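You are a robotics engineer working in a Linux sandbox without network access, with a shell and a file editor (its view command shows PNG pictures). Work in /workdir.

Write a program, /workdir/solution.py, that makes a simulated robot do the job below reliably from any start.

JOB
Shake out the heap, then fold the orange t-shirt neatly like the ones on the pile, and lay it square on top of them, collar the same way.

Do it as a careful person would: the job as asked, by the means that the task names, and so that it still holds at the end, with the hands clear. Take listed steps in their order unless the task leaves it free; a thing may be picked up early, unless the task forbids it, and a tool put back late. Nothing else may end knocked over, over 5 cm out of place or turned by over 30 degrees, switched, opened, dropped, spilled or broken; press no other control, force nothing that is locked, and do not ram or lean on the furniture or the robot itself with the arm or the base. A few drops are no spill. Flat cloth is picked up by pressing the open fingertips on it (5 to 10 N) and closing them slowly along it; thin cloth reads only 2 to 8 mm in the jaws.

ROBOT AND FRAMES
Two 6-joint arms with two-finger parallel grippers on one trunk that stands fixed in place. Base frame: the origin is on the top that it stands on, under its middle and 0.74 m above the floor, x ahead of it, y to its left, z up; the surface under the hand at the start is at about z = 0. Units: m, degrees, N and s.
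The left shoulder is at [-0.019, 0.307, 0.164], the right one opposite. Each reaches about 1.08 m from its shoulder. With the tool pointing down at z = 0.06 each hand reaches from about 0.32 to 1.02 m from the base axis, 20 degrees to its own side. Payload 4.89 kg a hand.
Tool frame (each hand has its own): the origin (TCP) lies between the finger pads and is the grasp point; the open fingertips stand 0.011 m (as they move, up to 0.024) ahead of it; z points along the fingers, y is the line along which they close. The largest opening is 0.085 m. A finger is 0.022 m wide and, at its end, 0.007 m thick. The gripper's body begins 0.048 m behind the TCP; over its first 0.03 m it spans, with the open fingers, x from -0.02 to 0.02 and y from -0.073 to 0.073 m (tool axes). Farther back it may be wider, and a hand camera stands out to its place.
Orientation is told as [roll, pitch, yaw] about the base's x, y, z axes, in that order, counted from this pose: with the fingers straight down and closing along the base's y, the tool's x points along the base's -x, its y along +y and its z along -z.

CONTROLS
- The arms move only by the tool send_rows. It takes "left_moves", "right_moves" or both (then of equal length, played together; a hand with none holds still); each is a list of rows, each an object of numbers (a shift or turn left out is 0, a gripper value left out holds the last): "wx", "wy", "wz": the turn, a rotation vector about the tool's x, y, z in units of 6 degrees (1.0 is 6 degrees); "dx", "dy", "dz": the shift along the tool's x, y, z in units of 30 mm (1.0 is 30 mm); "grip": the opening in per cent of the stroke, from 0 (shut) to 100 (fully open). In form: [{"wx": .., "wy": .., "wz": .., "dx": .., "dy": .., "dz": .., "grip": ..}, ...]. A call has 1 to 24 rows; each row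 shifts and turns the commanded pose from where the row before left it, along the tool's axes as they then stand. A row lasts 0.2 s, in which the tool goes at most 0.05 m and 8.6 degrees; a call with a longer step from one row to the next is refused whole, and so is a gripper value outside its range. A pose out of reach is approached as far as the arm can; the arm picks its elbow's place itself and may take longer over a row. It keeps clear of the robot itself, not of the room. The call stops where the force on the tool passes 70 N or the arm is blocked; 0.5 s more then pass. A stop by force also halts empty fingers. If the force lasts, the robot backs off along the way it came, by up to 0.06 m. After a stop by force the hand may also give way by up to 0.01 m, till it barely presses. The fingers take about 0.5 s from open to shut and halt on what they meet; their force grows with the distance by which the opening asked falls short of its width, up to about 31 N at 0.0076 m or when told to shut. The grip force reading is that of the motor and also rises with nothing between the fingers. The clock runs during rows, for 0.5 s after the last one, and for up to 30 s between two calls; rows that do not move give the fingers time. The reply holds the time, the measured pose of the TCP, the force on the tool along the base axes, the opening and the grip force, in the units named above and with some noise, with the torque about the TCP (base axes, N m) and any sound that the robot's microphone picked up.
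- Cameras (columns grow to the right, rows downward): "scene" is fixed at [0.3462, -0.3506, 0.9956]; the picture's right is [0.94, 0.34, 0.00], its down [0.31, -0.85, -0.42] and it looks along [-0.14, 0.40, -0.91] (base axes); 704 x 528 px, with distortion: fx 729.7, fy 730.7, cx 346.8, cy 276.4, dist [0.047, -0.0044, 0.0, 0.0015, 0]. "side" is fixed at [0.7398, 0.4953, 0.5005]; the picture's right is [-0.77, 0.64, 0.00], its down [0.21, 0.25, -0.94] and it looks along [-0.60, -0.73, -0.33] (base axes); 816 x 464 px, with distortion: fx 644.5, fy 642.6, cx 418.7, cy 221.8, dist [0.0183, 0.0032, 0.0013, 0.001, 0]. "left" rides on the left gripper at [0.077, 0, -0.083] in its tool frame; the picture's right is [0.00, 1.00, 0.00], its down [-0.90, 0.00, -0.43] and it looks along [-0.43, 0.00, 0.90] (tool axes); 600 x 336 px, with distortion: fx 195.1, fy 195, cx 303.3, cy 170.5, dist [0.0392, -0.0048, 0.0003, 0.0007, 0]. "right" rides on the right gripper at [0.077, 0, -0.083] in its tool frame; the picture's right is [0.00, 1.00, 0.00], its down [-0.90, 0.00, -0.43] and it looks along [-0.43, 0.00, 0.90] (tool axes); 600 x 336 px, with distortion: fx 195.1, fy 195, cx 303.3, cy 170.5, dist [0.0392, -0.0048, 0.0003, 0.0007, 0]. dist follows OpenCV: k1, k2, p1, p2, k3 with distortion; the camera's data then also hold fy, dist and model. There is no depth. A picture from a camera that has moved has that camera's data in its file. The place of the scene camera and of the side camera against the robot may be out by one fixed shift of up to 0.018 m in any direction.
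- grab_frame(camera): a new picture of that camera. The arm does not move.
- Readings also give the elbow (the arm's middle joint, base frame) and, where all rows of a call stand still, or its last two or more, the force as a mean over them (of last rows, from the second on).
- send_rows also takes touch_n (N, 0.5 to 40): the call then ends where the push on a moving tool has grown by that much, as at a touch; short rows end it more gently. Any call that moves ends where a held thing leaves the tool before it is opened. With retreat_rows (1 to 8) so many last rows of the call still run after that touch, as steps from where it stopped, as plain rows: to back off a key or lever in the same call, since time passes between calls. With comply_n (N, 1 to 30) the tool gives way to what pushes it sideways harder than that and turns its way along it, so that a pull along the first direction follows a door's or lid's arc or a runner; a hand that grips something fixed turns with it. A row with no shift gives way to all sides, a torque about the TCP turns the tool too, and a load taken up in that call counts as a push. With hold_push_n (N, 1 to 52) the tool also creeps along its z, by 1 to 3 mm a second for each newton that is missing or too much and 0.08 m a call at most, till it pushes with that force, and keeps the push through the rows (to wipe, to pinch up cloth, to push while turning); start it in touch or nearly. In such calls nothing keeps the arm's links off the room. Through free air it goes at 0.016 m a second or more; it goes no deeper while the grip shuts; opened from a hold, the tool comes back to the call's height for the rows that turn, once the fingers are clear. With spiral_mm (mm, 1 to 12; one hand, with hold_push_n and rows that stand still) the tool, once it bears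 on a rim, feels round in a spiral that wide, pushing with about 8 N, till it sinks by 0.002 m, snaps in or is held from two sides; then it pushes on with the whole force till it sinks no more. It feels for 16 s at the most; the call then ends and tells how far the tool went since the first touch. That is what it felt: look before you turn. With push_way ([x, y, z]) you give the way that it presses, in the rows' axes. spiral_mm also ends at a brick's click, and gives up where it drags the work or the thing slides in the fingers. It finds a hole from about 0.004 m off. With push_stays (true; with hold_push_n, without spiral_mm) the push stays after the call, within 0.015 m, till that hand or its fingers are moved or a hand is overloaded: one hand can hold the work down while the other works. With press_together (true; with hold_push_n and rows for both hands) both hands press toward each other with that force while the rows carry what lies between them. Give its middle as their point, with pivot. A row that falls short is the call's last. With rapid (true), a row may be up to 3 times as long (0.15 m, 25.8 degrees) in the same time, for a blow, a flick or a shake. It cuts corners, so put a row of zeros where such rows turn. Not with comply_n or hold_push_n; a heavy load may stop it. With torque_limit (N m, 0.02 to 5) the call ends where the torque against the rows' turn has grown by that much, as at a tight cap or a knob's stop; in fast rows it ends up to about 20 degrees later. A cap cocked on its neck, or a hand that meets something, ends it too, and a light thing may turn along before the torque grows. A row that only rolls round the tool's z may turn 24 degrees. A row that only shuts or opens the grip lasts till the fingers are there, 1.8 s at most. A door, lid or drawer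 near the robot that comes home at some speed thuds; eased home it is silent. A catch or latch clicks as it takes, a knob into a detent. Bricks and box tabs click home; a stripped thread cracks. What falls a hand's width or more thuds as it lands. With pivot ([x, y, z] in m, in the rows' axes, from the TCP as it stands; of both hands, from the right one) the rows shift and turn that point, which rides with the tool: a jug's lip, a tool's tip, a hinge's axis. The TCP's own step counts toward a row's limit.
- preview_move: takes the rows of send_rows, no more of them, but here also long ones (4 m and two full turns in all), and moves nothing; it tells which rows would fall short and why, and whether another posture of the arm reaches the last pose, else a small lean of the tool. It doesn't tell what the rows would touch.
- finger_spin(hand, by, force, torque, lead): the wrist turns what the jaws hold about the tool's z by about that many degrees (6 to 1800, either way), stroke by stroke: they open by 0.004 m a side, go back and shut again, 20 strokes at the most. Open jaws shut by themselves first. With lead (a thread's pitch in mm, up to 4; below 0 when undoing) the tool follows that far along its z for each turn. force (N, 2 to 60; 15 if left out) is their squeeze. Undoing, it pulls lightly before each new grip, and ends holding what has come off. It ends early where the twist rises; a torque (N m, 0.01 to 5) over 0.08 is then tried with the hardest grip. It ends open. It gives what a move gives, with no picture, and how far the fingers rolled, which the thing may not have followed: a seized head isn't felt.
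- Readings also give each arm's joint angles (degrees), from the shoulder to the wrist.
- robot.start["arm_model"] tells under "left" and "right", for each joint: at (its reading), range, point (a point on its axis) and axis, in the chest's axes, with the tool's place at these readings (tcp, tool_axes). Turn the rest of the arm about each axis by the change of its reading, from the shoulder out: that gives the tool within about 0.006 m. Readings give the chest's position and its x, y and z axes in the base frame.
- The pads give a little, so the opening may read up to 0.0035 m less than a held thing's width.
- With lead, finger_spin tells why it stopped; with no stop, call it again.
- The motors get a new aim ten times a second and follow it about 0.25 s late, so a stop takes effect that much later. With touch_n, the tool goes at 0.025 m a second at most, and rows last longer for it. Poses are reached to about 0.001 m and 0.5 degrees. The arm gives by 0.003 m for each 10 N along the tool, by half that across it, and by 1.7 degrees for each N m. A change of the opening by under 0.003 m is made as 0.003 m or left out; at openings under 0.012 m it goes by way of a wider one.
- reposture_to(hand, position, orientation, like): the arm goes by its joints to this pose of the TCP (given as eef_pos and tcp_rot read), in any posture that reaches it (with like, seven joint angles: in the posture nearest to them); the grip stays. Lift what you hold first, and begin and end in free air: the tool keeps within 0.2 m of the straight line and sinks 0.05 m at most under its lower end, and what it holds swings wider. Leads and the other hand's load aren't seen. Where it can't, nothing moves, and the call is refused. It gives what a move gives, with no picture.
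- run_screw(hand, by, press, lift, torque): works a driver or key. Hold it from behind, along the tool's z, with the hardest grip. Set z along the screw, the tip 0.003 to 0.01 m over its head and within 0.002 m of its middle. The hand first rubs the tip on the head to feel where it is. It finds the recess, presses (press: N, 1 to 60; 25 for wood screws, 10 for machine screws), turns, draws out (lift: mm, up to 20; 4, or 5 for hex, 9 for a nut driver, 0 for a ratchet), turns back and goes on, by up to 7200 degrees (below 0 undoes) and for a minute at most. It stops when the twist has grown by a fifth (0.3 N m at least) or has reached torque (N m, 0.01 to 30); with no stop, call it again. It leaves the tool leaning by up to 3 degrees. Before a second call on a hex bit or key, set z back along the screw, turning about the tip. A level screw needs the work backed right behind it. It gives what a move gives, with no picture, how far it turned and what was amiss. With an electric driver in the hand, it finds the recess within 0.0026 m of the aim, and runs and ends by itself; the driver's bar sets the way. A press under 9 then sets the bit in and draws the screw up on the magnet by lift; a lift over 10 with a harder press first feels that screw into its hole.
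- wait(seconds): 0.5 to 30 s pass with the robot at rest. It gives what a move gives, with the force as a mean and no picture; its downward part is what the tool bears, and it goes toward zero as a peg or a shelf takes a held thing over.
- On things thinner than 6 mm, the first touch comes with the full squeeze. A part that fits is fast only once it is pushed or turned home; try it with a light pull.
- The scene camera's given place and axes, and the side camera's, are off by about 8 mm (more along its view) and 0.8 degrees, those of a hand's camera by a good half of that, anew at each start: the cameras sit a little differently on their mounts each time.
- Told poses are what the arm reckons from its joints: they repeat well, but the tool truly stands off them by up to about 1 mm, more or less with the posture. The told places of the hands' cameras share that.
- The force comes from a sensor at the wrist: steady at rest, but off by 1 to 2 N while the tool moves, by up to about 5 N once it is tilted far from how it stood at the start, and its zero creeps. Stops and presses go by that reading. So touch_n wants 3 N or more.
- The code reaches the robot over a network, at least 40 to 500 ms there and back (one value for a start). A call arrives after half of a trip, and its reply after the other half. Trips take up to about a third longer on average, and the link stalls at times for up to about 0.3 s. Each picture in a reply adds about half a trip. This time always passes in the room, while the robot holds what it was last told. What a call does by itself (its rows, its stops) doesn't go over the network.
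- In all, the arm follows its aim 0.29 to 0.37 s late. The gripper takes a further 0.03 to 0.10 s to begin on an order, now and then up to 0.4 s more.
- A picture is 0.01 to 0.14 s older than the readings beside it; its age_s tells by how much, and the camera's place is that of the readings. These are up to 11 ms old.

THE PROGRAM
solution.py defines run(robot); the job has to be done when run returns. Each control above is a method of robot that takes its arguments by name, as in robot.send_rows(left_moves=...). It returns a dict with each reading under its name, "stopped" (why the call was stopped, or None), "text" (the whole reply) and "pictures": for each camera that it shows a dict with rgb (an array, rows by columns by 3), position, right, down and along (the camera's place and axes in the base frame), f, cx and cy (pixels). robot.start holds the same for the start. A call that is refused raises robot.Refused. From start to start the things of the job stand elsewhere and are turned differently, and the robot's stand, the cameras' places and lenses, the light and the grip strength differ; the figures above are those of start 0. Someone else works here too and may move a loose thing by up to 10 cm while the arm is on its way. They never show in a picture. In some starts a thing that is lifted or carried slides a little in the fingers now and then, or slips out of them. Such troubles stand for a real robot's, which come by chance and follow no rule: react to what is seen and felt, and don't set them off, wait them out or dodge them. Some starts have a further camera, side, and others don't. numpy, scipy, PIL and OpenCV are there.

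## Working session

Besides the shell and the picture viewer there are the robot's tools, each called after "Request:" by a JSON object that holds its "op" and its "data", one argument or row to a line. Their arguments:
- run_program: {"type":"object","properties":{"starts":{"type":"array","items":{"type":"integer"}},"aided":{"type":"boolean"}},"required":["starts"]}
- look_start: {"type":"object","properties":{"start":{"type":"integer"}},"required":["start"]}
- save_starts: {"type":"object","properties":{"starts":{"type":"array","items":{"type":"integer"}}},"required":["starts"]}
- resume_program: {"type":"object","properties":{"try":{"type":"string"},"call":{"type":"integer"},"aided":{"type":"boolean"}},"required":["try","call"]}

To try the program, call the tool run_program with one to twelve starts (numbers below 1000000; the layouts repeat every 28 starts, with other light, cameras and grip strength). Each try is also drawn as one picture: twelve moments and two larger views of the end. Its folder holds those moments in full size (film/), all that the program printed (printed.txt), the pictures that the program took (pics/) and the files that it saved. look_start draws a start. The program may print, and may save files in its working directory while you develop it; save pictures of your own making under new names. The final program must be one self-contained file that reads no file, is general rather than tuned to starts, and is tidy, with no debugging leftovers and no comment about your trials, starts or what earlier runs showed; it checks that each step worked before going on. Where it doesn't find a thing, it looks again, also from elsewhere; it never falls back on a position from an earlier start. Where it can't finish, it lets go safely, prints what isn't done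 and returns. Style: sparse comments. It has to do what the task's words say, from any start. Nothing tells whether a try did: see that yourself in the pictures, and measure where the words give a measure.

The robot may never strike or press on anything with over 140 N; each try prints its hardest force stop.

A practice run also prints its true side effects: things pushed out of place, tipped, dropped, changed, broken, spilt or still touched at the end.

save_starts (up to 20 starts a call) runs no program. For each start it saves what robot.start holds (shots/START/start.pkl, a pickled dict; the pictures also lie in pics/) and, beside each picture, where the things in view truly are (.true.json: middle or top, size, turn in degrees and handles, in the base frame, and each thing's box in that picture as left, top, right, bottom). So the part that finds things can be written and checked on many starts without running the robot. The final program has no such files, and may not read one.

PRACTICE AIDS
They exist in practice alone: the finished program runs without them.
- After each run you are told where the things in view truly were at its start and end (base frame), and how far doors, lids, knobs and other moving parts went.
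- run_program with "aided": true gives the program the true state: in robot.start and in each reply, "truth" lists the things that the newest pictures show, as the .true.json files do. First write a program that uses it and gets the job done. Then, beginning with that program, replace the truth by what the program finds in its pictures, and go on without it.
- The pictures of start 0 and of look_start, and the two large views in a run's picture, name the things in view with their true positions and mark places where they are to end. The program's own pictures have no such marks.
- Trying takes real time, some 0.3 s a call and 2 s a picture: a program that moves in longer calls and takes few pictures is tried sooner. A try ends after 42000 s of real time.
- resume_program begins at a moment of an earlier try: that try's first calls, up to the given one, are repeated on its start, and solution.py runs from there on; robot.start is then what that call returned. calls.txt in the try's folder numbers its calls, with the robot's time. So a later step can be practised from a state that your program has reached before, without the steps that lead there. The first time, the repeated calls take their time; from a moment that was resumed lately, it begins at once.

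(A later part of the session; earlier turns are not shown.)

```bash
cd /workdir; cat dev/p_kin.py dev/p_rig.py
```

```text
import contextlib
import itertools

import numpy as np
import cv2
from scipy import ndimage, optimize, stats
from scipy.spatial.transform import Rotation

HANDS = ("left", "right")
OTHER = {"left": "right", "right": "left"}
UP = np.array([0.0, 0.0, 1.0])
TOOL_DOWN = np.diag([-1.0, 1.0, -1.0])


class Failed(Exception):
    """A step did not work out."""


class Missed(Failed):
    """A pinch came up empty."""


class OutOfReach(Failed):
    """The cloth does not lie where a hand can take it."""


def unit(v):
    v = np.asarray(v, float)
    return v / max(np.linalg.norm(v), 1e-9)


def at(xy, z=0.0):
    return np.array([xy[0], xy[1], z], float)


def heading(degrees):
    return np.array([np.cos(np.radians(degrees)), np.sin(np.radians(degrees)), 0.0])


def bearing(v):
    return np.degrees(np.arctan2(v[1], v[0]))


def wrapped(degrees, around=0.0):
    return (degrees - around + 180) % 360 - 180 + around


def spin(axis, degrees):
    return Rotation.from_rotvec(unit(axis) * np.radians(degrees)).as_matrix()


def turn_between(a, b):
    return np.degrees(np.arccos(np.clip((np.trace(a.T @ b) - 1) / 2, -1, 1)))


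def down(yaw):
    return spin(UP, yaw) @ TOOL_DOWN


def blend(a, b, t):
    turn = Rotation.from_matrix(a[1].T @ b[1]).as_rotvec()
    return a[0] + (b[0] - a[0]) * t, a[1] @ Rotation.from_rotvec(turn * t).as_matrix()


# ---------------------------------------------------------------- kinematics

def gaps(a, b):
    """Distances between two lists of capsules (start, end, radius)."""
    p, d = a[:, None, :3], (a[:, 3:6] - a[:, :3])[:, None]
    q, e = b[None, :, :3], (b[:, 3:6] - b[:, :3])[None]
    r = p - q
    dd, ee, de = (d * d).sum(2) + 1e-9, (e * e).sum(2) + 1e-9, (d * e).sum(2)
    dr, er = (d * r).sum(2), (e * r).sum(2)
    s = np.clip((de * er - dr * ee) / (dd * ee - de * de + 1e-12), 0, 1)
    t = np.clip((de * s + er) / ee, 0, 1)
    s = np.clip((de * t - dr) / dd, 0, 1)
    return np.linalg.norm(r + d * s[..., None] - e * t[..., None], axis=2) - a[:, None, 6] - b[None, :, 6]


def capsules(*items):
    return np.array([[*a, *b, r] for a, b, r in items], float).reshape(-1, 7)


def swollen(bodies, by):
    return bodies + np.array([0, 0, 0, 0, 0, 0, by])


MAST = capsules(((0, 0, 0), (0, 0, 0.04), 0.05), ((0.045, 0, 0.08), (-0.1, 0, 0.08), 0.035),
                ((-0.01, 0, 0.1), (-0.2, 0, 1.0), 0.03), ((-0.19, -0.04, 1.0), (-0.19, 0.04, 1.0), 0.07))


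class Arm:
    UPPER, FORE, OFFSET, WRIST, HAND = 0.425, 0.392, 0.134, 0.1, 0.242

    def __init__(self, model, chest):
        self.base = np.array(model["point"][0]) + chest
        self.side = np.sign(self.base[1])
        self.low, self.high = np.delete(np.array(model["range"], float), 2, 0).T

    def _plane(self, pan):
        out = heading(-self.side * pan)
        return out, self.side * np.array([out[1], -out[0], 0.0])

    def chain(self, q):
        out, inward = self._plane(q[0])
        angles = np.radians([q[1], q[1] + q[2], q[1] + q[2] - q[3] + 90, q[1] + q[2] - q[3] + 180])
        upper, fore, link, normal = np.outer(np.sin(angles), out) + np.outer(np.cos(angles), UP)
        elbow = self.base + 0.007 * inward + self.UPPER * upper
        wrist1 = elbow + self.FORE * fore
        wrist2 = wrist1 + (self.OFFSET - 0.007) * inward
        wrist3 = wrist2 + self.WRIST * link
        bend, roll = np.radians(q[4]), np.radians(q[5])
        z = normal * np.sin(bend) + inward * np.cos(bend)
        across = inward * np.sin(bend) - normal * np.cos(bend)
        x = -link * np.cos(roll) + across * np.sin(roll)
        y = self.side * (link * np.sin(roll) + across * np.cos(roll)) * -1
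        return inward, link, elbow, wrist1, wrist2, wrist3, wrist3 + self.HAND * z, np.column_stack([x, y, z])

    def pose(self, q):
        return self.chain(q)[-2:]

    def solve(self, p, axes, margin=3.0):
        """Joint angles with the elbow up, or None."""
        z = axes[:, 2]
        centre = p - self.HAND * z - self.base
        radius = np.hypot(centre[0], centre[1])
        if radius < self.OFFSET + 0.03:
            return None
        pan = -self.side * np.degrees(np.arctan2(centre[1], centre[0])) - np.degrees(np.arcsin(self.OFFSET / radius))
        out, inward = self._plane(pan)
        bend = np.degrees(np.arccos(np.clip(z @ inward, -1, 1)))
        if not 14 < bend < 166:
            return None
        slope = np.arctan2(z @ out, z[2]) % (2 * np.pi) - np.pi / 2
        link = np.sin(slope) * out + np.cos(slope) * UP
        r, h = centre @ out - self.WRIST * np.sin(slope), centre[2] - self.WRIST * np.cos(slope)
        c = (r * r + h * h - self.UPPER ** 2 - self.FORE ** 2) / (2 * self.UPPER * self.FORE)
        if abs(c) > 0.985:
            return None
        elbow = np.arccos(c)
        lift = np.arctan2(r, h) - np.arctan2(self.FORE * np.sin(elbow), self.UPPER + self.FORE * c)
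        across = unit(inward - z * (z @ inward))
        roll = np.arctan2(axes[:, 0] @ across, -axes[:, 0] @ link)
        q = np.array([pan, *np.degrees([lift, elbow, lift + elbow - slope + np.pi / 2]), bend, np.degrees(roll)])
        return q if np.all(q > self.low + margin) and np.all(q < self.high - margin) else None

    def body(self, q, opening=0.085):
        inward, link, elbow, wrist1, wrist2, wrist3, p, axes = self.chain(q)
        x, y, z = axes.T
        spread = (0.015 + 0.4 * opening) * y
        return capsules(
            (at(self.base, 0.0), at(self.base, 0.17), 0.072),
            (self.base, self.base + 0.15 * inward, 0.064),
            (self.base + 0.138 * inward, elbow + 0.131 * inward, 0.056),
            (elbow + 0.14 * inward, elbow, 0.064),
            (elbow, wrist1, 0.045),
            (wrist1 - 0.01 * inward, wrist2, 0.046),
            (wrist2 - 0.015 * link, wrist3, 0.046),
            (wrist3 - 0.015 * z, p - 0.11 * z, 0.048),
            (p + 0.088 * x - 0.1 * z, p + 0.03 * x - 0.12 * z, 0.025),
            (p - 0.06 * z + spread, p - 0.06 * z - spread, 0.026),
            (p + opening / 2 * y, p - opening / 2 * y, 0.012))

    def room(self, q, opening, things, rim):
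        """Least clearance of this arm from itself, the given capsules and the table up to its rim."""
        body = self.body(q, opening)
        own = min(gaps(body[:3], body[5:]).min(), gaps(body[3:5], body[7:]).min() + 0.02)
        ends = body[3:10, :6].reshape(-1, 2, 3)
        table = (np.maximum(ends[..., 2], ends @ rim[0] - rim[1] - 0.02) - body[3:10, 6:]).min()
        return min(own, gaps(body[2:], things).min(), table + 0.015)


# -------------------------------------------------------------------- motion

NIP = 0.02      # from the TCP to where pinched cloth leaves the fingers
APART = 0.018   # extra room between the two arms


class Rig:
    """Both arms: checked paths are queued as poses and sent as rows."""

    def __init__(self, robot):
        self.robot = robot
        chest = np.array(robot.start["chest position"])
        self.arm = {h: Arm(robot.start["arm_model"][h], chest) for h in HANDS}
        self.queue, self.upright = [], {}
        self.rim = (heading(0), np.inf)
        self.random = np.random.default_rng(0)
        self._read(robot.start)
        self.grip = {h: 100.0 * min(self.opening(h) / 0.085, 1) for h in HANDS}

    def _read(self, reply):
        self.reply = reply
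        self.pose = {h: (np.array(reply[h + "_eef_pos"], float),
                         Rotation.from_euler("xyz", reply[h + "_tcp_rot"], degrees=True).as_matrix() @ TOOL_DOWN)
                     for h in HANDS}
        self.sent = dict(self.pose)
        self.q = {h: np.delete(np.array(reply[h + "_joint angles"], float), 2) for h in HANDS}

    def opening(self, hand):
        return self.reply[hand + "_opening"]

    def force(self, hand):
        return np.array(self.reply[hand + "_wrist_force"], float)

    def tip(self, hand):
        return self.pose[hand][0] + NIP * self.pose[hand][1][:, 2]

    def holds(self, hand):
        return self.grip[hand] == 0 and self.opening(hand) > 0.0008

    def body(self, hand, q=None):
        return self.arm[hand].body(self.q[hand] if q is None else q, self.grip[hand] * 0.00085)

    def room(self, q, moving=HANDS, extra=None):
        things = MAST if extra is None else np.vstack([MAST, extra])
        width = {h: self.grip[h] * 0.00085 for h in HANDS}
        between = gaps(*(self.body(h, q[h]) for h in HANDS)).min() - APART
        return min(between, *(self.arm[h].room(q[h], width[h], things, self.rim) for h in moving))

    def joints(self, poses, least=0.005):
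        """Joint angles of both arms for these poses, or None where out of reach or too tight."""
        q = dict(self.q)
        for h, pose in poses.items():
            q[h] = self.arm[h].solve(*pose)
            if q[h] is None:
                return None
        return q if self.room(q, tuple(poses)) > least else None

    def _push(self, steps, rapid):
        for poses, q in steps:
            self.pose, self.q = {**self.pose, **poses}, q
            self.queue.append((rapid, {h: (*pose, self.grip[h]) for h, pose in poses.items()}))

    def _rows(self, hand, steps):
        p, axes = self.sent[hand]
        for step in steps:
            if hand not in step:
                yield {"dx": 0.0}
                continue
            shift = axes.T @ (step[hand][0] - p) / 0.03
            turn = Rotation.from_matrix(axes.T @ step[hand][1]).as_rotvec(degrees=True) / 6
            p, axes, grip = step[hand]
            yield dict(zip(("dx", "dy", "dz", "wx", "wy", "wz", "grip"), map(float, (*shift, *turn, grip))))

    def play(self, **options):
        """Send what is queued; tells why it stopped early, if it did."""
        runs = [list(run) for moving, run in itertools.groupby(self.queue, bool) if moving]
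        self.queue, chunks = [], []
        for run in runs:
            calls = -(-len(run) // 24)
            chunks += [run[k * len(run) // calls:(k + 1) * len(run) // calls] for k in range(calls)]
        for chunk in chunks:
            steps = [step for _, step in chunk]
            moves = {h + "_moves": list(self._rows(h, steps)) for h in HANDS if any(h in step for step in steps)}
            if any(rapid for rapid, _ in chunk):
                moves["rapid"] = True
            try:
                self._read(self.robot.send_rows(**moves, **options))
            except self.robot.Refused as refusal:
                raise Failed(str(refusal))
            if self.reply["stopped"]:
                return self.reply["stopped"]
        return None

    def send(self):
        stopped = self.play()
        if any(self.grip[h] == 0 and not self.holds(h) for h in HANDS):
            raise Failed("the cloth slipped out")
        if stopped:
            raise Failed(stopped)

    def forget(self):
        """Drop what is planned and start afresh from where the arms are."""
        self.queue = []
        self._read(self.robot.wait(seconds=0.5))
        self.grip = {h: 0.0 if 0.0008 < self.opening(h) < 0.02 else np.clip(self.opening(h) / 0.00085, 40, 100) for h in HANDS}
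        self.upright = {h: down(bearing(axes[:, 1]) - 90) for h, (_, axes) in self.pose.items()}

    def possible(self, action):
        """Plan an action without moving, to see whether the arms can do it."""
        saved = dict(self.pose), dict(self.q), dict(self.grip), dict(self.upright), list(self.queue)
        try:
            action()
            return True
        except Failed:
            return False
        finally:
            self.pose, self.q, self.grip, self.upright, self.queue = saved

    @staticmethod
    def _spaced(samples, step, turn):
        """Pick evenly spaced samples (poses, joints) so that no row is too long."""
        cost = [max(max(np.linalg.norm(b[0][h][0] - a[0][h][0]) / step, turn_between(a[0][h][1], b[0][h][1]) / turn,
                        np.abs(b[1][h] - a[1][h]).max() / (turn + 8)) for h in b[0])
                for a, b in zip(samples, samples[1:])]
        total = np.concatenate([[0], np.cumsum(np.maximum(cost, 1e-6))])
        count = max(int(np.ceil(total[-1] - 1e-6)), 1)
        picked = []
        for place in np.interp(np.linspace(0, total[-1], count + 1)[1:], total, np.arange(len(total))):
            k = min(int(place), len(samples) - 2)
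            a, b, t = samples[k], samples[k + 1], place - k
            picked.append(({h: blend(a[0][h], b[0][h], t) for h in b[0]}, {h: a[1][h] + t * (b[1][h] - a[1][h]) for h in HANDS}))
        return picked

    def trace(self, waypoints, start=None, least=0.005):
        """Samples along straight lines through the waypoints ({hand: pose}), or None."""
        here = start or {h: self.pose[h] for h in waypoints[0]}
        samples = [(here, self.q if start is None else self.joints(start, least))]
        if samples[0][1] is None:
            return None
        least = min(least, self.room(samples[0][1], tuple(here)) - 0.002)
        for goal in waypoints:
            count = 1 + int(max(np.linalg.norm(goal[h][0] - here[h][0]) / 0.03 + turn_between(goal[h][1], here[h][1]) / 8 for h in goal))
            for k in range(1, count + 1):
                poses = {h: blend(here[h], goal[h], k / count) for h in goal}
                q = self.joints(poses, least)
                if q is None or max(np.abs(q[h] - samples[-1][1][h]).max() for h in HANDS) > 45:
                    return None
                samples.append((poses, q))
            here = goal
        return samples

    def glide(self, *waypoints, speed=0.24):
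        samples = self.trace(waypoints)
        if samples is None:
            raise Failed("no clear path")
        rapid = speed > 0.245
        self._push(self._spaced(samples, speed * 0.2, 20 if rapid else 8.2), rapid)

    def travel(self, goals, avoid=None, speed=0.5):
        """Move in joint space round all obstacles to the given poses."""
        end = self.joints(goals)
        if end is None:
            raise Failed("pose out of reach")
        moving = tuple(goals)

        def room(q):
            return min(self.room(q, moving, avoid), *(self.arm[h].pose(q[h])[0][2] - 0.04 for h in moving))

        least = min(0.03, room(self.q) - 0.004, room(end) - 0.004)

        def leg(a, b):
            count = 2 + int(max(np.abs(b[h] - a[h]).max() for h in moving) / 3)
            path = [{h: a[h] + (b[h] - a[h]) * k / count for h in HANDS} for k in range(1, count + 1)]
            return path if all(room(q) > least for q in path[count // 2::-1] + path[count // 2:]) else None

        path = leg(self.q, end)
        for attempt in range(600):
            if path:
                break
            via = [dict(self.q), dict(self.q)]
            for h in moving:
                detour = self.random.normal(size=6) * (8 + attempt / 12) * np.array([1, 1, 1, 1, 0.5, 0.5])
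                for q, t in zip(via, np.sort(self.random.uniform(0, 1, 2))):
                    q[h] = np.clip(self.q[h] + t * (end[h] - self.q[h]) + detour, self.arm[h].low + 5, self.arm[h].high - 5)
                    q[h][2], q[h][4] = max(q[h][2], 22), np.clip(q[h][4], 20, 160)
            if all(room(q) > least for q in via):
                first = leg(self.q, via[0])
                last = first and leg(via[1], end)
                middle = last and leg(*via)
                path = middle and first + middle + last
        if not path:
            raise Failed("no way round")
        samples = [({h: self.arm[h].pose(q[h]) for h in moving}, q) for q in [self.q] + path]
        samples[0], samples[-1] = ({h: self.pose[h] for h in moving}, self.q), (goals, end)
        rapid = speed > 0.245
        self._push(self._spaced(samples, speed * 0.2, 20 if rapid else 8.2), rapid)

    def pause(self, rows, hands=HANDS):
        self._push([({h: self.pose[h] for h in hands}, self.q)] * rows, False)

    def settle(self):
        """End the call here, which leaves the cloth a moment to come to rest."""
        self.queue.append(None)

    def look(self, camera):
        self.send()
        return self.framed(self.robot.grab_frame(camera=camera)["pictures"], camera)

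    def framed(self, pictures, camera):
        """A picture, with the parts of the robot that may stand in it."""
        bodies = [self.body(h)[:7 if h == camera else None] for h in HANDS]
        return dict(pictures[camera], bodies=np.vstack(bodies))

    def strain(self, hand, pose, things):
        """How awkward a pose is, with its joint angles; infinite where it cannot be taken."""
        arm = self.arm[hand]
        q = arm.solve(*pose, margin=6)
        if q is None:
            return np.inf, None
        room = arm.room(q, self.grip[hand] * 0.00085, things, self.rim)
        if room < 0.008:
            return np.inf, None
        short = np.array([(0.035 - room) / 0.012, (36 - q[2]) / 8, (abs(q[4] - 90) - 50) / 10, (abs(q[5]) - 145) / 12])
        return (np.maximum(short, 0) ** 2).sum(), q

    def _tilts(self, hand, path, others):
        """The cheapest way to lean the tool along a path of upright poses."""
        arm = self.arm[hand]
        layer = [(0.0, self.pose[hand], self.q[hand], None)]
        for (p, axes), other in zip(path, others):
            out = unit(at(p - arm.base))
            things = MAST if other is None else np.vstack([MAST, other])
            before = np.array([node[2] for node in layer])
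            spent = np.array([node[0] for node in layer])
            fresh = []
            for sideways in (0, -25, 25):
                for tilt in range(-36, 121, 12):
                    leaning = spin(np.cross(out, UP), tilt) @ spin(out, sideways) @ axes
                    pose = p - NIP * leaning[:, 2], leaning
                    cost, q = self.strain(hand, pose, things)
                    if q is not None:
                        total = spent + (((before - q) / 35) ** 2).sum(1)
                        cost += ((tilt / 50) ** 2 + (sideways / 35) ** 2) * (4 if p[2] < 0.12 else 1)
                        fresh.append((total.min() + cost, pose, q, layer[total.argmin()]))
            if not fresh:
                return None
            layer = fresh
        node, nodes = min(layer, key=lambda n: n[0]), []
        while node[3] is not None:
            nodes.insert(0, node)
            node = node[3]
        return nodes

    def steer(self, paths, speed=0.24):
        """Lead the fingertips along paths of upright poses, leaning each tool as far as reach and room ask."""
        count = len(next(iter(paths.values())))
        for order in (list(paths), list(paths)[::-1]):
            plan = {}
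            for h in order:
                o = OTHER[h]
                if o in plan:
                    others = [swollen(self.body(o, node[2]), APART) for node in plan[o]]
                else:
                    others = [None if o in paths else swollen(self.body(o), APART)] * count
                plan[h] = self._tilts(h, paths[h], others)
                if plan[h] is None:
                    break
            else:
                waypoints = [{h: plan[h][k][1] for h in paths} for k in range(count)]
                if self.trace(waypoints):
                    self.upright = {**self.upright, **{h: paths[h][-1][1] for h in paths}}
                    return self.glide(*waypoints, speed=speed)
        raise Failed("no clear path")
```

```bash
cd /workdir; cat dev/p_see.py dev/p_hand.py; cat dev/d1.py
```

```text
# -------------------------------------------------------------------- vision

BODY = 0.233    # half the width of the shirt's body
CELL = 0.003
GRID = np.stack(np.meshgrid(np.arange(-0.3, 1.1, CELL), np.arange(-0.9, 0.9, CELL), indexing="ij"), -1)


def sample(image, xy):
    """Interpolated values of a map at base-frame places."""
    index = (np.asarray(xy)[..., :2] - GRID[0, 0]) / CELL
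    return ndimage.map_coordinates(np.asarray(image, np.float32), np.moveaxis(index, -1, 0), order=1)


def disc(radius):
    n = 2 * int(round(radius / CELL)) + 1
    return cv2.getStructuringElement(cv2.MORPH_ELLIPSE, (n, n))


def morph(mask, operation, radius):
    return cv2.morphologyEx(mask.astype(np.uint8), operation, disc(radius)) > 0


def smooth(image, sigma, weight=None):
    if weight is None:
        return cv2.GaussianBlur(image.astype(np.float32), (0, 0), sigma / CELL)
    return smooth(image * weight, sigma) / (smooth(weight, sigma) + 1e-4)


def patches(mask, least=0.004):
    """Connected parts of a map that cover at least that area, largest first."""
    labels, _ = ndimage.label(mask)
    sizes = np.bincount(labels.ravel())[1:] * CELL ** 2
    return [labels == k + 1 for k in np.argsort(-sizes) if sizes[k] >= least]


def project(pic, points):
    """Pixels of base-frame points, and their depth."""
    d = points - np.asarray(pic["position"])
    depth = d @ np.asarray(pic["along"])
    x, y = (d @ np.asarray(pic[k]) / np.maximum(depth, 1e-3) for k in ("right", "down"))
    k1, k2, p1, p2, k3 = pic.get("dist", np.zeros(5))
    r2 = np.minimum(x * x + y * y, 4.0)
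    gain = 1 + r2 * (k1 + r2 * (k2 + r2 * k3))
    u = (x * gain + 2 * p1 * x * y + p2 * (r2 + 2 * x * x)) * pic["f"] + pic["cx"]
    v = (y * gain + 2 * p2 * x * y + p1 * (r2 + 2 * y * y)) * pic.get("fy", pic["f"]) + pic["cy"]
    bad = (depth < 0.01) | (r2 >= 4)
    return np.where(bad, -9, u).astype(np.float32), np.where(bad, -9, v).astype(np.float32), depth


def shadow(pic, bodies):
    """The pixels that these capsules cover."""
    mask = np.zeros(pic["rgb"].shape[:2], np.uint8)
    for body in bodies:
        points = np.linspace(body[:3], body[3:6], 30)
        for u, v, depth, point in zip(*project(pic, points), points):
            if u != -9:
                slant = np.linalg.norm(point - pic["position"]) / depth
                cv2.circle(mask, (int(u), int(v)), int(min(pic["f"] * (body[6] + 0.006) * slant / depth, 300)), 1, -1)
    return mask > 0


class Chart:
    """A picture laid onto the level plane at height z: what is cloth, and what is seen at all."""

    def __init__(self, pic, z=0.004):
        rgb = pic["rgb"].astype(np.float32)
        light = rgb.mean(2)
        pale = (np.abs(rgb[..., 0] - rgb[..., 2]) < 0.25 * light) & (light > 60)
        pale &= light >= np.percentile(light[pale], 50) if pale.any() else True
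        rgb *= 180 / (np.median(rgb[pale], 0) if pale.sum() > 500 else 180)
        rgb = np.dstack([rgb, ~shadow(pic, pic.get("bodies", []))]).astype(np.float32)
        u, v, _ = project(pic, np.dstack([GRID, np.full(GRID.shape[:2], z)]))
        red, green, blue, free = np.moveaxis(cv2.remap(rgb, u, v, cv2.INTER_LINEAR), -1, 0)
        self.pic, self.red, self.blue, self.light = pic, red, blue, (red + green + blue) / 3
        self.warm = (red - blue) / (red + blue + 40)
        self.cloth = morph((self.warm > 0.25) & (red > 60), cv2.MORPH_OPEN, 0.003)
        self.cloth = morph(self.cloth, cv2.MORPH_CLOSE, 0.006)
        dark = morph((self.light < 85) & (self.warm < 0.15), cv2.MORPH_OPEN, 0.006)
        self.seen = (free > 0.99) & ~morph(dark, cv2.MORPH_DILATE, 0.009)
        self.bare = self.seen & ~self.cloth


def table_edge(charts, inside):
    """The table's edge beyond the given places: how well it stands out, its outward direction and its distance."""
    near = (np.linalg.norm(GRID, axis=2) < 0.85) & (GRID[..., 0] > 0.05)
    views = []
    for chart in charts:
        clear = morph(chart.bare, cv2.MORPH_ERODE, 0.015)[near]
        tones = np.log(chart.light + 10), 1.5 * np.log((chart.red + 10) / (chart.blue + 10))
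        views.append((clear, [np.dstack(np.gradient(smooth(tone, 0.005)))[near] * clear[:, None] for tone in tones]))
    places, distances, best = GRID[near], np.arange(300) * CELL, (0.0, None, None)
    for angle in range(-80, 81):
        normal = heading(angle)[:2]
        bins = np.clip((places @ normal / CELL).round().astype(int), 0, None)

        def total(values):
            return ndimage.gaussian_filter1d(np.bincount(bins, values, 300), 1.5)

        steps = [np.hypot(*(total(np.clip(slope @ normal, -0.01, 0.01)) for slope in slopes)) / (total(clear) + 30)
                 for clear, slopes in views]
        score = np.sort(steps, 0)[-2] + 0.2 * np.mean(steps, 0)
        score *= (distances > max((inside @ normal).max(), 0.3)) & (distances < 0.75)
        best = max(best, (score.max(), heading(angle), distances[score.argmax()]), key=lambda b: b[0])
    return best


class Frame:
    """A place on the table with a forward direction; coordinates are (ahead, to the left, up)."""

    def __init__(self, origin, degrees, side=1):
        self.origin, self.angle = at(origin), degrees
        self.ahead, self.left = heading(degrees), side * heading(degrees + 90)

    def __call__(self, a=0.0, b=0.0, z=0.0):
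        return self.origin + np.multiply.outer(a, self.ahead) + np.multiply.outer(b, self.left) + z * UP

    def local(self, xy):
        d = np.asarray(xy)[..., :2] - self.origin[:2]
        return d @ self.ahead[:2], d @ self.left[:2]

    def box(self, a0, a1, b0, b1):
        a, b = self.local(GRID)
        return (a > a0) & (a < a1) & (b > b0) & (b < b1)


def find_print(chart, region, angles):
    """The chest print: how well it stands out, and a frame at its middle that looks along the shirt."""
    cloth = morph(chart.cloth & chart.seen, cv2.MORPH_ERODE, 0.009)
    tint = np.log((chart.blue + 12) / (chart.red + 12))
    ink = np.clip(tint - smooth(tint, 0.035, cloth * 1.0), -0.1, 0.3) * cloth
    window = np.stack(np.mgrid[-36:37, -36:37], -1) * CELL
    found = []
    for angle in angles:
        a, b = Frame((0, 0), angle).local(window)
        band = np.clip((0.015 - np.abs(a)) / CELL, 0, 1)
        rim = ((np.abs(a) < 0.036) & (np.abs(b) < 0.1) & ((np.abs(a) > 0.018) | (np.abs(b) > 0.078))) * 1.0
        thirds = [band * (np.abs(b - middle) < 0.024) for middle in (-0.048, 0, 0.048)]
        parts = [cv2.filter2D(ink.astype(np.float32), -1, k / k.sum()) for k in thirds + [rim]]
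        score = (np.mean(parts[:3], 0) + np.min(parts[:3], 0)) / 2 - parts[3]
        index = np.unravel_index(np.where(region, score, -1).argmax(), score.shape)
        peak = np.maximum(score - 0.8 * score[index], 0) * (np.abs(GRID - GRID[index]).max(2) < 0.03) + 1e-12
        found.append((score[index], np.tensordot(peak, GRID, 2) / peak.sum()))
    scores = np.array([score for score, _ in found])
    weights = np.maximum(scores - scores.max() + 0.015, 0)
    return scores.max(), Frame(found[scores.argmax()][1], np.average(angles, weights=weights))


def fit_folded(cloth, bare, patch):
    """Fit a folded shirt's outline: misfit, a frame in its middle that looks to the collar, length, width."""
    inside = ndimage.distance_transform_edt(~bare) - ndimage.distance_transform_edt(bare)
    near = smooth(inside * CELL, 0.003)
    known = morph(cloth, cv2.MORPH_DILATE, 0.006) | bare
    hidden = morph(~known, cv2.MORPH_DILATE, 0.009)

    def residuals(x):
        a, b = x[3] / 2, x[4] / 2
        half = np.array([(-a, 0), (-a, b), (a - 0.028, b), (a, 0.073), (a - 0.02, 0.03), (a - 0.02, 0)])
        line = np.vstack([np.linspace(p, q, n, endpoint=False) for p, q, n in zip(half, half[1:], (10, 22, 7, 5, 2))])
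        points = Frame(x[:2], x[2] * 300)(*np.vstack([line, line * [1, -1]]).T)
        return np.append(sample(near, points) * (1 - sample(hidden, points)), [x[3] - 0.35, x[4] - 0.28] * np.array(0.3))

    middle, (w, h), angle = cv2.minAreaRect(GRID[patch].astype(np.float32))
    fits = [optimize.least_squares(residuals, [*middle, (angle + turn) / 300, 0.35, 0.28], loss="soft_l1", f_scale=0.004,
                                   x_scale=0.01, max_nfev=25) for turn in (0, 90, 180, 270)]
    fits.sort(key=lambda f: f.cost)
    x = fits[0].x
    return np.abs(fits[0].fun).mean(), Frame(x[:2], (x[2] * 300 + 180) % 360 - 180), x[3], x[4]


def merged(charts):
    """Cloth that no view contradicts, and table that some view shows bare."""
    bare = np.any([chart.bare for chart in charts], 0)
    return np.any([chart.cloth for chart in charts], 0) & ~bare, bare


def extreme(patch, merit):
    """The tip of a patch where a map is highest, and the way it points."""
    tip = GRID[patch & (merit > merit[patch].max() - 0.006)]
    tip = tip[np.linalg.norm(tip - GRID[patch][merit[patch].argmax()], axis=1) < 0.04].mean(0)
    behind = GRID[patch & (np.linalg.norm(GRID - tip, axis=2) < 0.05)].mean(0)
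    return at(tip), unit(at(tip - behind))


def find_hem(cloth, bare):
    """The near corners of the shirt as (left, right), if the whole hem runs straight between them."""
    if not cloth.any():
        return None
    left, right = (extreme(cloth, side * GRID[..., 1] - GRID[..., 0])[0] for side in (1, -1))
    hem, half = Frame((left + right) / 2, bearing(left - right) - 90), np.linalg.norm(left - right) / 2
    if 0.208 < half < 0.26 and abs(hem.angle) < 18 and hem.local(GRID[cloth])[0].min() > -0.045:
        if bare[hem.box(0.015, 0.07, -half, half)].mean() < 0.12:
            return left, right
    return None


def border(chart, starts, way, length):
    """How far from each start the cloth ends on bare table; NaN where that is not seen."""
    steps = np.arange(0, length, 0.001)
    points = starts[:, None] + steps[:, None] * way
    cloth, seen = sample(smooth(chart.cloth, 0.002), points) > 0.5, sample(chart.seen, points) > 0.5
    first = (~cloth).argmax(1)
    good = (first > 0) & seen[np.arange(len(first)), np.minimum(first + 5, len(steps) - 1)]
    return np.where(good, steps[first], np.nan)


def centred(chart, frame, along):
    """Move a frame sideways to the middle between the shirt's side edges, as far as they are seen."""
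    errors = []
    for side in (1, -1):
        excess = 0.15 + border(chart, frame(along, np.full_like(along, 0.15 * side)), side * frame.left, 0.15) - BODY
        excess = excess[np.abs(excess) < 0.04]
        if len(excess) > 3:
            errors.append(side * np.median(excess))
    return Frame(frame(0, np.mean(errors or [0])), frame.angle)


def line_fit(x, y):
    """Offset and slope of the straight line that most points lie on, or None."""
    x, y = x[np.isfinite(y)], y[np.isfinite(y)]
    if len(x) < 6:
        return None
    slope, offset = stats.siegelslopes(y, x)
    return offset, slope


# ------------------------------------------------------------- cloth handling

def fingertips(width):
    """How far the fingertips stand ahead of the TCP at this opening."""
    return np.sqrt(0.0575 ** 2 - (width / 2 - 0.005) ** 2) - 0.0335


class Hands(Rig):
    def __init__(self, robot):
        super().__init__(robot)
        self.bias = {h: np.zeros(3) for h in HANDS}

    def fingers(self, hands, width, rows=3):
        self.grip.update({h: width / 0.00085 for h in hands})
        self.pause(rows, hands)

    def photo(self, hand):
        pic = self.look(hand)
        return dict(pic, position=pic["position"] + self.pose[hand][1] @ self.bias[hand])

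    def view_pose(self, hand, target, yaw, back=0.0, height=0.5):
        axes = spin(heading(yaw - 90), np.degrees(np.arctan2(back, height)) - 15) @ down(yaw)
        return at(target, height) - back * heading(yaw) - axes @ [0.077, 0, -0.083], axes

    def view(self, hand, target, yaws=(), avoid=None):
        """Take a picture from above a place."""
        self.grip[hand] = 100.0
        things = np.vstack([MAST, swollen(self.body(OTHER[hand]), APART), capsules() if avoid is None else avoid])
        straight = bearing(at(target) - self.arm[hand].base)
        options = []
        for k, yaw in enumerate([*yaws, *straight + np.array([0, -30, 30, -60, 60, -90, 90])]):
            for back in (0.0, 0.08, 0.16, 0.24):
                pose = self.view_pose(hand, target, yaw, back)
                cost = 0.3 * k + 20 * (k >= len(yaws)) + (back / 0.07) ** 2
                options.append((self.strain(hand, pose, things)[0] + cost, pose))
        self.travel({hand: min(options, key=lambda o: o[0])[1]}, avoid)
        return self.photo(hand)

    def park(self, hand):
        p = np.array([0.42, 0.5 * self.arm[hand].side, 0.38])
        if np.linalg.norm(self.pose[hand][0] - p) > 0.02:
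            self.travel({hand: (p, down(bearing(p - self.arm[hand].base)))})

    def carry(self, *legs, speed=0.24, square=True):
        """Lead held cloth through places; the jaws turn into line with it, or else keep their angle to it."""
        hands = list(legs[0])
        places = [{h: self.tip(h) for h in hands}]
        for leg in legs:
            here = places[-1]
            count = 1 + int(max(np.linalg.norm(leg[h] - here[h]) for h in hands) / 0.13)
            places += [{h: here[h] + (leg[h] - here[h]) * k / count for h in hands} for k in range(1, count + 1)]
        paths = {}
        for h in hands:
            yaw, paths[h] = bearing(-self.upright[h][:, 0]), []
            for last, place in zip(places, places[1:]):
                out = bearing(place[h] - self.arm[h].base)
                line, before = (bearing(p[OTHER[h]] - p[h]) if len(hands) == 2 else out for p in (place, last))
                yaw = wrapped(yaw, out)
                yaw += np.clip(wrapped(line, out) - yaw, -30, 30) if square else wrapped(line - before)
                paths[h].append((place[h], down(yaw)))
        self.steer(paths, speed)

    def span(self):
        """The frame midway between both hands that has the left one on its left, and their distance."""
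        left, right = self.tip("left"), self.tip("right")
        return Frame((left + right) / 2, bearing(left - right) - 90), np.linalg.norm(left - right)

    def bring(self, frame, width, *stations, **options):
        """Carry with both hands level and that far apart, through stations (ahead, height) in a frame."""
        here, apart = self.span()
        height, turn = self.tip("left")[2], frame.angle - here.angle
        count = 1 + int(abs(wrapped(turn)) / 20)
        legs = []
        for t in np.arange(1, count) / count:
            between = Frame(here.origin + t * (frame(stations[0][0]) - here.origin), here.angle + t * wrapped(turn))
            half = (apart + t * (width - apart)) / 2
            legs.append({h: between(0, half * self.arm[h].side, height + t * (stations[0][1] - height)) for h in HANDS})
        legs += [{h: frame(a, width / 2 * self.arm[h].side, z) for h in HANDS} for a, z in stations]
        self.carry(*legs, **options)

    def lift(self, hands, by, speed=0.24):
        self.glide({h: (self.pose[h][0] + by * UP, self.pose[h][1]) for h in hands}, speed=speed)

    def shake(self, hands, times=2, depth=0.13):
        for by in (-depth, depth) * times:
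            self.lift(hands, by, 0.72)
            self.pause(1, hands)

    def stretch(self):
        """Move both hands apart till the cloth between them is taut; gives their distance."""
        frame, width = self.span()
        slack = None
        while True:
            self.pause(3)
            self.send()
            pull = (self.force("right") - self.force("left")) @ frame.left / 2
            slack = min(pull, 1.1) if slack is None else slack
            if pull > slack + 1.7 or width > 0.76:
                return width
            step = 0.04 if pull < slack + 0.9 else 0.025
            width += step
            self.glide({h: (p + step / 2 * self.arm[h].side * frame.left, axes) for h, (p, axes) in self.pose.items()})

    def grasps(self, spots, height, play):
        """Poses to pinch at the spots {hand: (place, closing direction)}, the best first."""
        options = {h: [] for h in spots}
        for h, (place, jaw) in spots.items():
            for flip, yaw, tilt in itertools.product((90, -90), (0, -play / 2, play / 2, -play, play), (0, -12, 12, -24, 24, -36, 36)):
                upright = down(bearing(jaw) + flip + yaw)
                axes = spin(upright[:, 1], tilt) @ upright
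                pose = place + height * -axes[:, 2], axes
                cost, q = self.strain(h, pose, MAST)
                if q is not None:
                    if len(spots) == 2:
                        cost += 3 * (upright[:, 0] @ (spots[OTHER[h]][0] - place) > 0)
                    options[h].append((cost + (2 * yaw / play) ** 2 + (tilt / 18) ** 2 + (q[5] / 150) ** 2, pose, upright))
            options[h] = sorted(options[h], key=lambda o: o[0])[:25]
        for choice in sorted(itertools.product(*options.values()), key=lambda c: sum(o[0] for o in c)):
            poses = {h: o[1] for h, o in zip(spots, choice)}
            if self.joints(poses) and self.joints({h: (p + 0.07 * UP, axes) for h, (p, axes) in poses.items()}):
                yield poses, {h: o[2] for h, o in zip(spots, choice)}

    def pinch(self, spots, width=0.055, play=30, then=None, feel=False, thick=None):
        """Press the open fingertips on the cloth and close them, in a way that lets `then` follow."""
        hands = tuple(spots)
        self.grip.update({h: width / 0.00085 for h in hands})
        tried = []
        for poses, upright in self.grasps(spots, fingertips(width) + 0.005, play):
            def rehearsal():
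                self.grip.update({h: 0.0 for h in hands})
                self.pose, self.q, self.upright = {**self.pose, **poses}, self.joints(poses), {**self.upright, **upright}
                then()

            if sum(all(turn_between(upright[h], old[h]) < 90 for h in hands) for old in tried) < 2:
                tried.append(upright)
                if then is None or self.possible(rehearsal):
                    with contextlib.suppress(Failed):
                        self.travel({h: (p + 0.06 * UP, axes) for h, (p, axes) in poses.items()})
                        break
        else:
            raise OutOfReach("the cloth lies out of reach")
        self.upright = {**self.upright, **upright}
        if feel:
            self.send()
            self.glide(poses, speed=0.1)
            self.play(touch_n=4)
        else:
            self.glide(poses, speed=0.2)
            self.send()
        self.pause(2, hands)
        for _ in range(3):
            start = {h: min(self.opening(h), width) for h in hands}
            for share in (0.8, 0.6, 0.4, 0.2, 0):
                self.grip.update({h: start[h] / 0.00085 * share for h in hands})
                self.pause(1, hands)
            if not self.play(hold_push_n=7):
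                break
        if not all(self.holds(h) for h in hands) or thick and self.opening(thick) < 0.005:
            self.release(hands, width)
            raise Missed("the fingers did not catch the cloth")

    def release(self, hands, width=0.05, rise=0.1):
        if self.queue:
            self.send()
        self.fingers(hands, width)
        self.send()
        self.carry({h: self.tip(h) + rise * UP for h in hands}, square=False)

    def free(self, hand):
        """Let go with this hand, and bring it up if it is low."""
        if self.grip[hand] == 0:
            self.fingers((hand,), 0.06)
            self.send()
        if self.tip(hand)[2] < 0.1:
            self.lift((hand,), 0.13 - self.tip(hand)[2])

VAR={}
VAR={6:dict(f='right'),3:dict(f='right'),12:dict(f='redo'),14:dict(f='redo'),17:dict(f='slip'),18:dict(f='drop')}
#VAR
P['notes']=6
class MockJob(Job):
    def survey(s):
        import json,glob
        L=s.L; tr=max([t for f in glob.glob(f'/workdir/shots/{L}/pics/*.true.json') for t in json.load(open(f))['things'] if t['name'][0]=='f'],key=lambda t:t['centre'][2])
        s.tp=Frame(tr['centre'],tr['yaw']+90); s.heap=at(s.spy.tr['centre']); s.edge=.5 if L in(2,3,10,15,26) else .45
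        s.side=-1 if L==4 else 1; s.near='right' if s.side>0 else 'left'; s.table=Frame((0,0),45*s.side,s.side); s.middle=s.table(s.edge-.245,-.235); s.rig.rim=s.table.ahead,s.edge
        s.rig.park(OTHER[s.near]); s.gauge(s.tp.origin); s.top=.032; s.feel_top(); s.level=.039; s.rig.bias[s.near]*=0; s.n=0; s.rng=np.random.default_rng(int(MOCK)); s.J=lambda k: s.rng.uniform(-k,k)*(MOCK!='1')
    def outline(s,pic): return s.tp,np.array([.349,.273]),Frame(s.tp(.008),s.tp.angle)
    def chart(s,pic,z=0,o=0): return None
    def print_on_pile(s,h,r): s.rig.park(OTHER[s.near]); s.rig.view(s.near,s.pile.origin); return None,.2,s.mark
    def check(s):
        s.print_on_pile(0,0); s.checks=getattr(s,'checks',0)+1
        if 'redo' in FAULT and s.checks==1: raise Failed('mock redo')
    def shirt(s,c,region=True):
        import inspect; who=[f.function for f in inspect.stack()[1:3]]
        if who[0]=='find_heap':
            p=at(s.spy.tr['own_corners'][2]); q=s.heap
            if getattr(s,'flipped',0): p=s.table(.15,-.47); q=s.table(.2,-.2)
        elif who[0]=='pinch_end': p=Frame(s.middle,55*(1 if s.rig.holds('left') else -1))(-.15+s.J(.06),s.J(.04)); q=s.middle
        else: p=s.middle+[-.02+s.J(.06),-.1+s.J(.06),0]; q=p+[.1,.04,0]
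        f=Frame(p,bearing(q-p)+s.J(25)); a,b=f.local(GRID); return (a>0)&(a<.12)&(abs(b)<a*.5)|(np.hypot(a-.15,b)<.09)
    def lower_end(s,c):
        import inspect; who=inspect.stack()[1].function
        if who=='pinch_corner': return s.shirt(c),None
        s.n+=1; diag=s.n in(1,3)
        globals()['find_hem']=lambda *a: None if diag or (s.n==2 and 'curl' in FAULT) else (s.middle+[-.02+s.J(.035),.25+s.J(.03),0],s.middle+[-.045+s.J(.035),-.21+s.J(.03),0])
        if s.n==2 and 'curl' not in FAULT: s.n=9
        return np.ones(100 if diag else 5000),None
    def read_flat(s,lane):
        s.rig.park(OTHER[s.near]); s.rig.view(s.near,lane(s.edge-.22)); s.flats=getattr(s,'flats',0)+1
        if 'flip' in FAULT and s.flats==1: s.sleeve=OTHER[s.near],unit(-s.table.left-.4*s.table.ahead); s.flipped=1; raise Failed('mock flip')
        return Frame(lane(s.edge-.11+s.J(.04),s.J(.02)),lane.angle+s.J(5))
    def read_half(s,bench): s.rig.park(OTHER[s.near]); s.rig.view(s.near,bench(.17,.03*s.held)); e=Frame(bench(s.J(.02),s.J(.02)),bench.angle+s.J(4)); return e,Frame(e(.185),e.angle+s.J(3))
FAULT=__import__('os').environ.get('FAULT','')
def run(robot):
    import pickle,traceback,inspect,io
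    out=_sys.stdout
    _sys.stdout=open('log.txt','w') if not MOCK else io.StringIO() if 'quiet' in FAULT else out
    L=layout(robot); spy=Spy(robot); P.update(VAR.get(L,{})); print('layout',L,VAR.get(L))
    job=(MockJob if MOCK else Job)(spy); job.L=L; job.spy=spy; rig=job.rig; meta=[]; notes=[]
    if MOCK:
        ws=iter([.77,.66]*9)
        def stretch():
            w=next(ws); rig.bring(rig.span()[0],w,(0,.6)); rig.send(); return w
        rig.stretch=stretch
    photo=rig.photo
    def logged(h):
        pic=photo(h); meta.append(dict({k:v for k,v in pic.items() if k!='rgb'},call=spy.n,cam=h,truth=spy.tr,who=[f.function for f in inspect.stack()[1:5]])); return pic
    rig.photo=logged
    def moment():
        rig.send(); spy.grab_frame(camera='scene')
    job.flat_moment=moment; fault=[P.pop('f',None)]
    if fault[0]=='right': job.keeper='right'
    if fault[0]=='redo':
        chk=job.check
        def check():
            chk()
            if fault.pop() if fault else 0: raise Failed('forced redo')
        job.check=check
    if fault[0] in('slip','drop') and not MOCK:
        shake=rig.shake
        def faulty(hands,*a):
            who=inspect.stack()[1].function
            if fault and (fault[0],who) in(('slip','lay_flat'),('drop','trail')):
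                fault.pop(); rig.send(); rig._read(spy.send_rows(left_moves=[dict(grip=30.)]*3)); rig._read(spy.send_rows(left_moves=[dict(grip=0.)]*3))
            shake(hands,*a)
        rig.shake=faulty
    def pats():
        h=job.near; rig.grip[h]=15.
        for a,b in((-.15,-.11),(-.15,.11),(.11,-.11),(.11,.11)):
            c=job.pile(a,b*job.held); ax=down(bearing(c-rig.arm[h].base))
            rig.travel({h:(at(c,.16),ax)}); rig.glide({h:(at(c,.105),ax)}); rig.send(); rig.glide({h:(at(c,.06),ax)},speed=.03); rig.play(touch_n=8); rig.pause(3); rig.lift((h,),.1); rig.send()
            print('PAT',a,b,spy.tr['top_z'],spy.tr['centre'],spy.tr['corners'])
        job.check()
    for name in ('survey','get_hold','take_tip','spread','take_hem','lay_flat','halve','track_pile','stack','check'):
        def wrap(f,name=name):
            def g(*a,**k):
                print('==',name,flush=True)
                try: r=f(*a,**k)
                except Failed as e:
                    notes.append('%s@%d: %s %s'%(name,spy.n,str(e)[:60],[f.name+':%d'%f.lineno for f in traceback.extract_tb(e.__traceback__)][1:4])); print('!!',notes[-1],flush=True)
                    if not MOCK: spy.grab_frame(camera='scene')
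                    if len(notes)>=P.get('notes',4): raise RuntimeError('enough')
                    raise
                if name=='survey':
                    print('edge',job.table.angle,job.edge,'top',job.top,'bias',rig.bias[job.near],'pile',job.pile.origin,job.pile.angle,job.size,'mark',job.pile.local(job.mark.origin))
                if name==P.get('stop'): notes.append('edge %.1f %.3f top %.3f pile %s %.1f'%(job.table.angle,job.edge,job.top,np.round(job.pile.origin[:2],3),job.pile.angle) if name=='survey' else ''); raise RuntimeError('stop')
                return r
            return g
        setattr(job,name,wrap(getattr(job,name)))
    try:
        job.run(); notes.append('ok'); print('PAT0',spy.tr['top_z'],spy.tr['centre'],spy.tr['corners'])
        if P.get('pats',1): pats()
    except Exception as e:
        traceback.print_exc(file=_sys.stdout); notes.append('FAILED %r'%e)
    if not MOCK:
        for c in ('side','scene'):
            if c in robot.start['pictures']: q=spy.grab_frame(camera=c)
        print('END',q.get('truth'))
        pickle.dump(dict(meta=meta,pile=hasattr(job,'pile') and (job.pile.origin,job.pile.angle,job.size,job.top),end=q.get('truth')),open('meta.pkl','wb'))
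        _sys.stdout.close()
    _sys.stdout=out; print(L,'t=%.0f'%spy.last['time_s'],'; '.join(notes))
```

```bash
cd /workdir; ls runs | tail -20; ls runs/014* | head -30; cat dev/fl.py; cat dev/dbg.py; cat dev/sel.py
```

```text
013_start1016
013_start1017
013_start1019
013_start1023
013_start1028
013_start1030
013_start1032
013_start1034
014_start1008
014_start1010
014_start1011
014_start1012
014_start1014
014_start1020
014_start1022
014_start1025
014_start1026
014_start1029
014_start1033
014_start1040
runs/014_start1008:
calls.txt
film
film.png
log.txt
meta.pkl
pics
printed.txt
solution.py

runs/014_start1010:
calls.txt
film
film.png
log.txt
meta.pkl
pics
printed.txt
solution.py

runs/014_start1011:
calls.txt
film
film.png
log.txt
meta.pkl
pics
printed.txt
solution.py

import sys; sys.path.insert(0,'dev')
from t8 import *
run=sys.argv[1]; ims=[[],[]]
for s in sys.argv[2].split(','):
    M,ps=pics(run,s)
    for k,who in enumerate(('read_flat','read_half')):
        q=[p for p in ps if who in p['who']]
        if not q: ims[k].append(np.zeros((500,500,3),np.uint8)); continue
        p=q[-1]; sd=-1 if int(s)%28==4 else 1
        f=Frame((0,0),45*sd) if k==0 else Frame((0.33,0.0),110*sd)
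        r=.0015; a,b=np.meshgrid(np.arange(250,-250,-1)*r,np.arange(250,-250,-1)*r,indexing='ij')
        c=(.25,-.2*sd) if k==0 else (0.05,0)
        u,v=project(p,f(a+c[0],b+c[1],.005)); im=cv2.remap(p['rgb'],u.astype('f4'),v.astype('f4'),cv2.INTER_CUBIC)
        g=im.astype(float); im=np.clip((g-g.mean())*1.6+140,0,255).astype(np.uint8)
        for c_,t in zip(p['truth']['own_corners']+[p['truth']['neck']],'hHSsN'):
            x,y=f.local(np.array(c_)); q_=(int(250-(y-c[1])/r),int(250-(x-c[0])/r)); cv2.circle(im,q_,3,(0,0,255),-1); cv2.putText(im,t+'%d'%(100*c_[2]),(q_[0]+3,q_[1]),0,.5,(0,0,255),1)
        cv2.putText(im,'%s@%d'%(s,p['call']),(6,20),0,.6,(255,0,0),2); ims[k].append(im)
save('v/a.jpg',tile(ims[0]+ims[1],len(ims[0])))

import time as _time, sys as _sys
class Spy:
    def __init__(s,r): s.r=r; s.start=r.start; s.Refused=r.Refused; s.t0=_time.time(); s.n=0; s.last=r.start; s.tr=None; s._truth(r.start,False)
    def _truth(s,q,show=True):
        for t in q.get('truth') or []:
            if t['name'].startswith('orange'):
                s.tr=t
                if show: print('      T',t['own_corners'],t['neck'],'open',t['lies_open'],'top',t['top_z'])
    def __getattr__(s,name):
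        def f(**kw):
            q=getattr(s.r,name)(**kw); s.n+=1
            if 'time_s' in q:
                s.last=q
                n=len(kw.get('left_moves') or kw.get('right_moves') or [])
                print('%3d %s%d%s t=%.1f r=%.0f'%(s.n,name[:4],n,''.join(' '+k[:5] for k in kw if 'moves' not in k),q['time_s'],_time.time()-s.t0),q['stopped'] or '',*['|%s %.3f %.3f %.3f F%.1f,%.1f,%.1f o%.1f'%(h[0],*q[h+'_eef_pos'],*q[h+'_wrist_force'],1000*q[h+'_opening']) for h in HANDS],'open',[t.get('lies_open') for t in q.get('truth') or []][:1],flush=True)
                ex=[l for l in q['text'].split('\n') if l and not l.startswith(('time_s','left','right','chest'))]
                if ex: print('      X',ex)
                s._truth(q,False)
            else:
                print('%3d %s %s'%(s.n,name,kw.get('camera','')),flush=True); s._truth(q,kw.get('camera')!='side')
            return q
        return f
def layout(robot):
    for t in robot.start.get('truth') or []:
        if tuple(t['centre'][:2]) in PILES: return PILES[tuple(t['centre'][:2])]
PILES={(0.578, -0.368): 0, (0.548, -0.406): 1, (0.589, -0.248): 2, (0.565, -0.341): 3, (0.441, 0.491): 4, (0.593, -0.359): 5, (0.549, -0.305): 6, (0.61, -0.35): 7, (0.588, -0.411): 8, (0.601, -0.354): 9, (0.55, -0.34): 10, (0.558, -0.395): 11, (0.548, -0.371): 12, (0.559, -0.296): 13, (0.576, -0.345): 14, (0.573, -0.236): 15, (0.607, -0.373): 16, (0.555, -0.355): 17, (0.587, -0.366): 18, (0.571, -0.303): 19, (0.58, -0.344): 20, (0.559, -0.315): 21, (0.575, -0.382): 22, (0.574, -0.291): 23, (0.577, -0.398): 24, (0.521, -0.393): 25, (0.578, -0.254): 26, (0.566, -0.374): 27}
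import sys
from t8 import *
# sel.py out run starts who [max per start] [cols] [res]: top views of the pictures taken by that function
out,run,starts,who=sys.argv[1:5]; mx=int(sys.argv[5]) if len(sys.argv)>5 else 1; cols=int(sys.argv[6]) if len(sys.argv)>6 else 4; res=float(sys.argv[7]) if len(sys.argv)>7 else .002; ims=[]
for s in starts.split(','):
    M,ps=pics(run,s)
    for p in [p for p in ps if who in p['who']][:mx]:
        a=dict(x0=-.1,x1=.75,y0=-.45,y1=.45,res=res); im=ortho(p,z=.005,**a)
        if p['truth']:
            for c,t in zip(p['truth']['own_corners']+[p['truth']['neck']],'hHSsN'):
                q=(int((.45-c[1])/res),int((.75-c[0])/res)); cv2.circle(im,q,2,(0,0,255),-1); cv2.putText(im,t,(q[0]+3,q[1]),0,.5,(0,0,255),1)
        cv2.putText(im,'%s @%d'%(s,p['call']),(6,20),0,.6,(255,0,0),2); ims.append(im)
save('v/'+out+'.jpg',tile(ims,cols))
```

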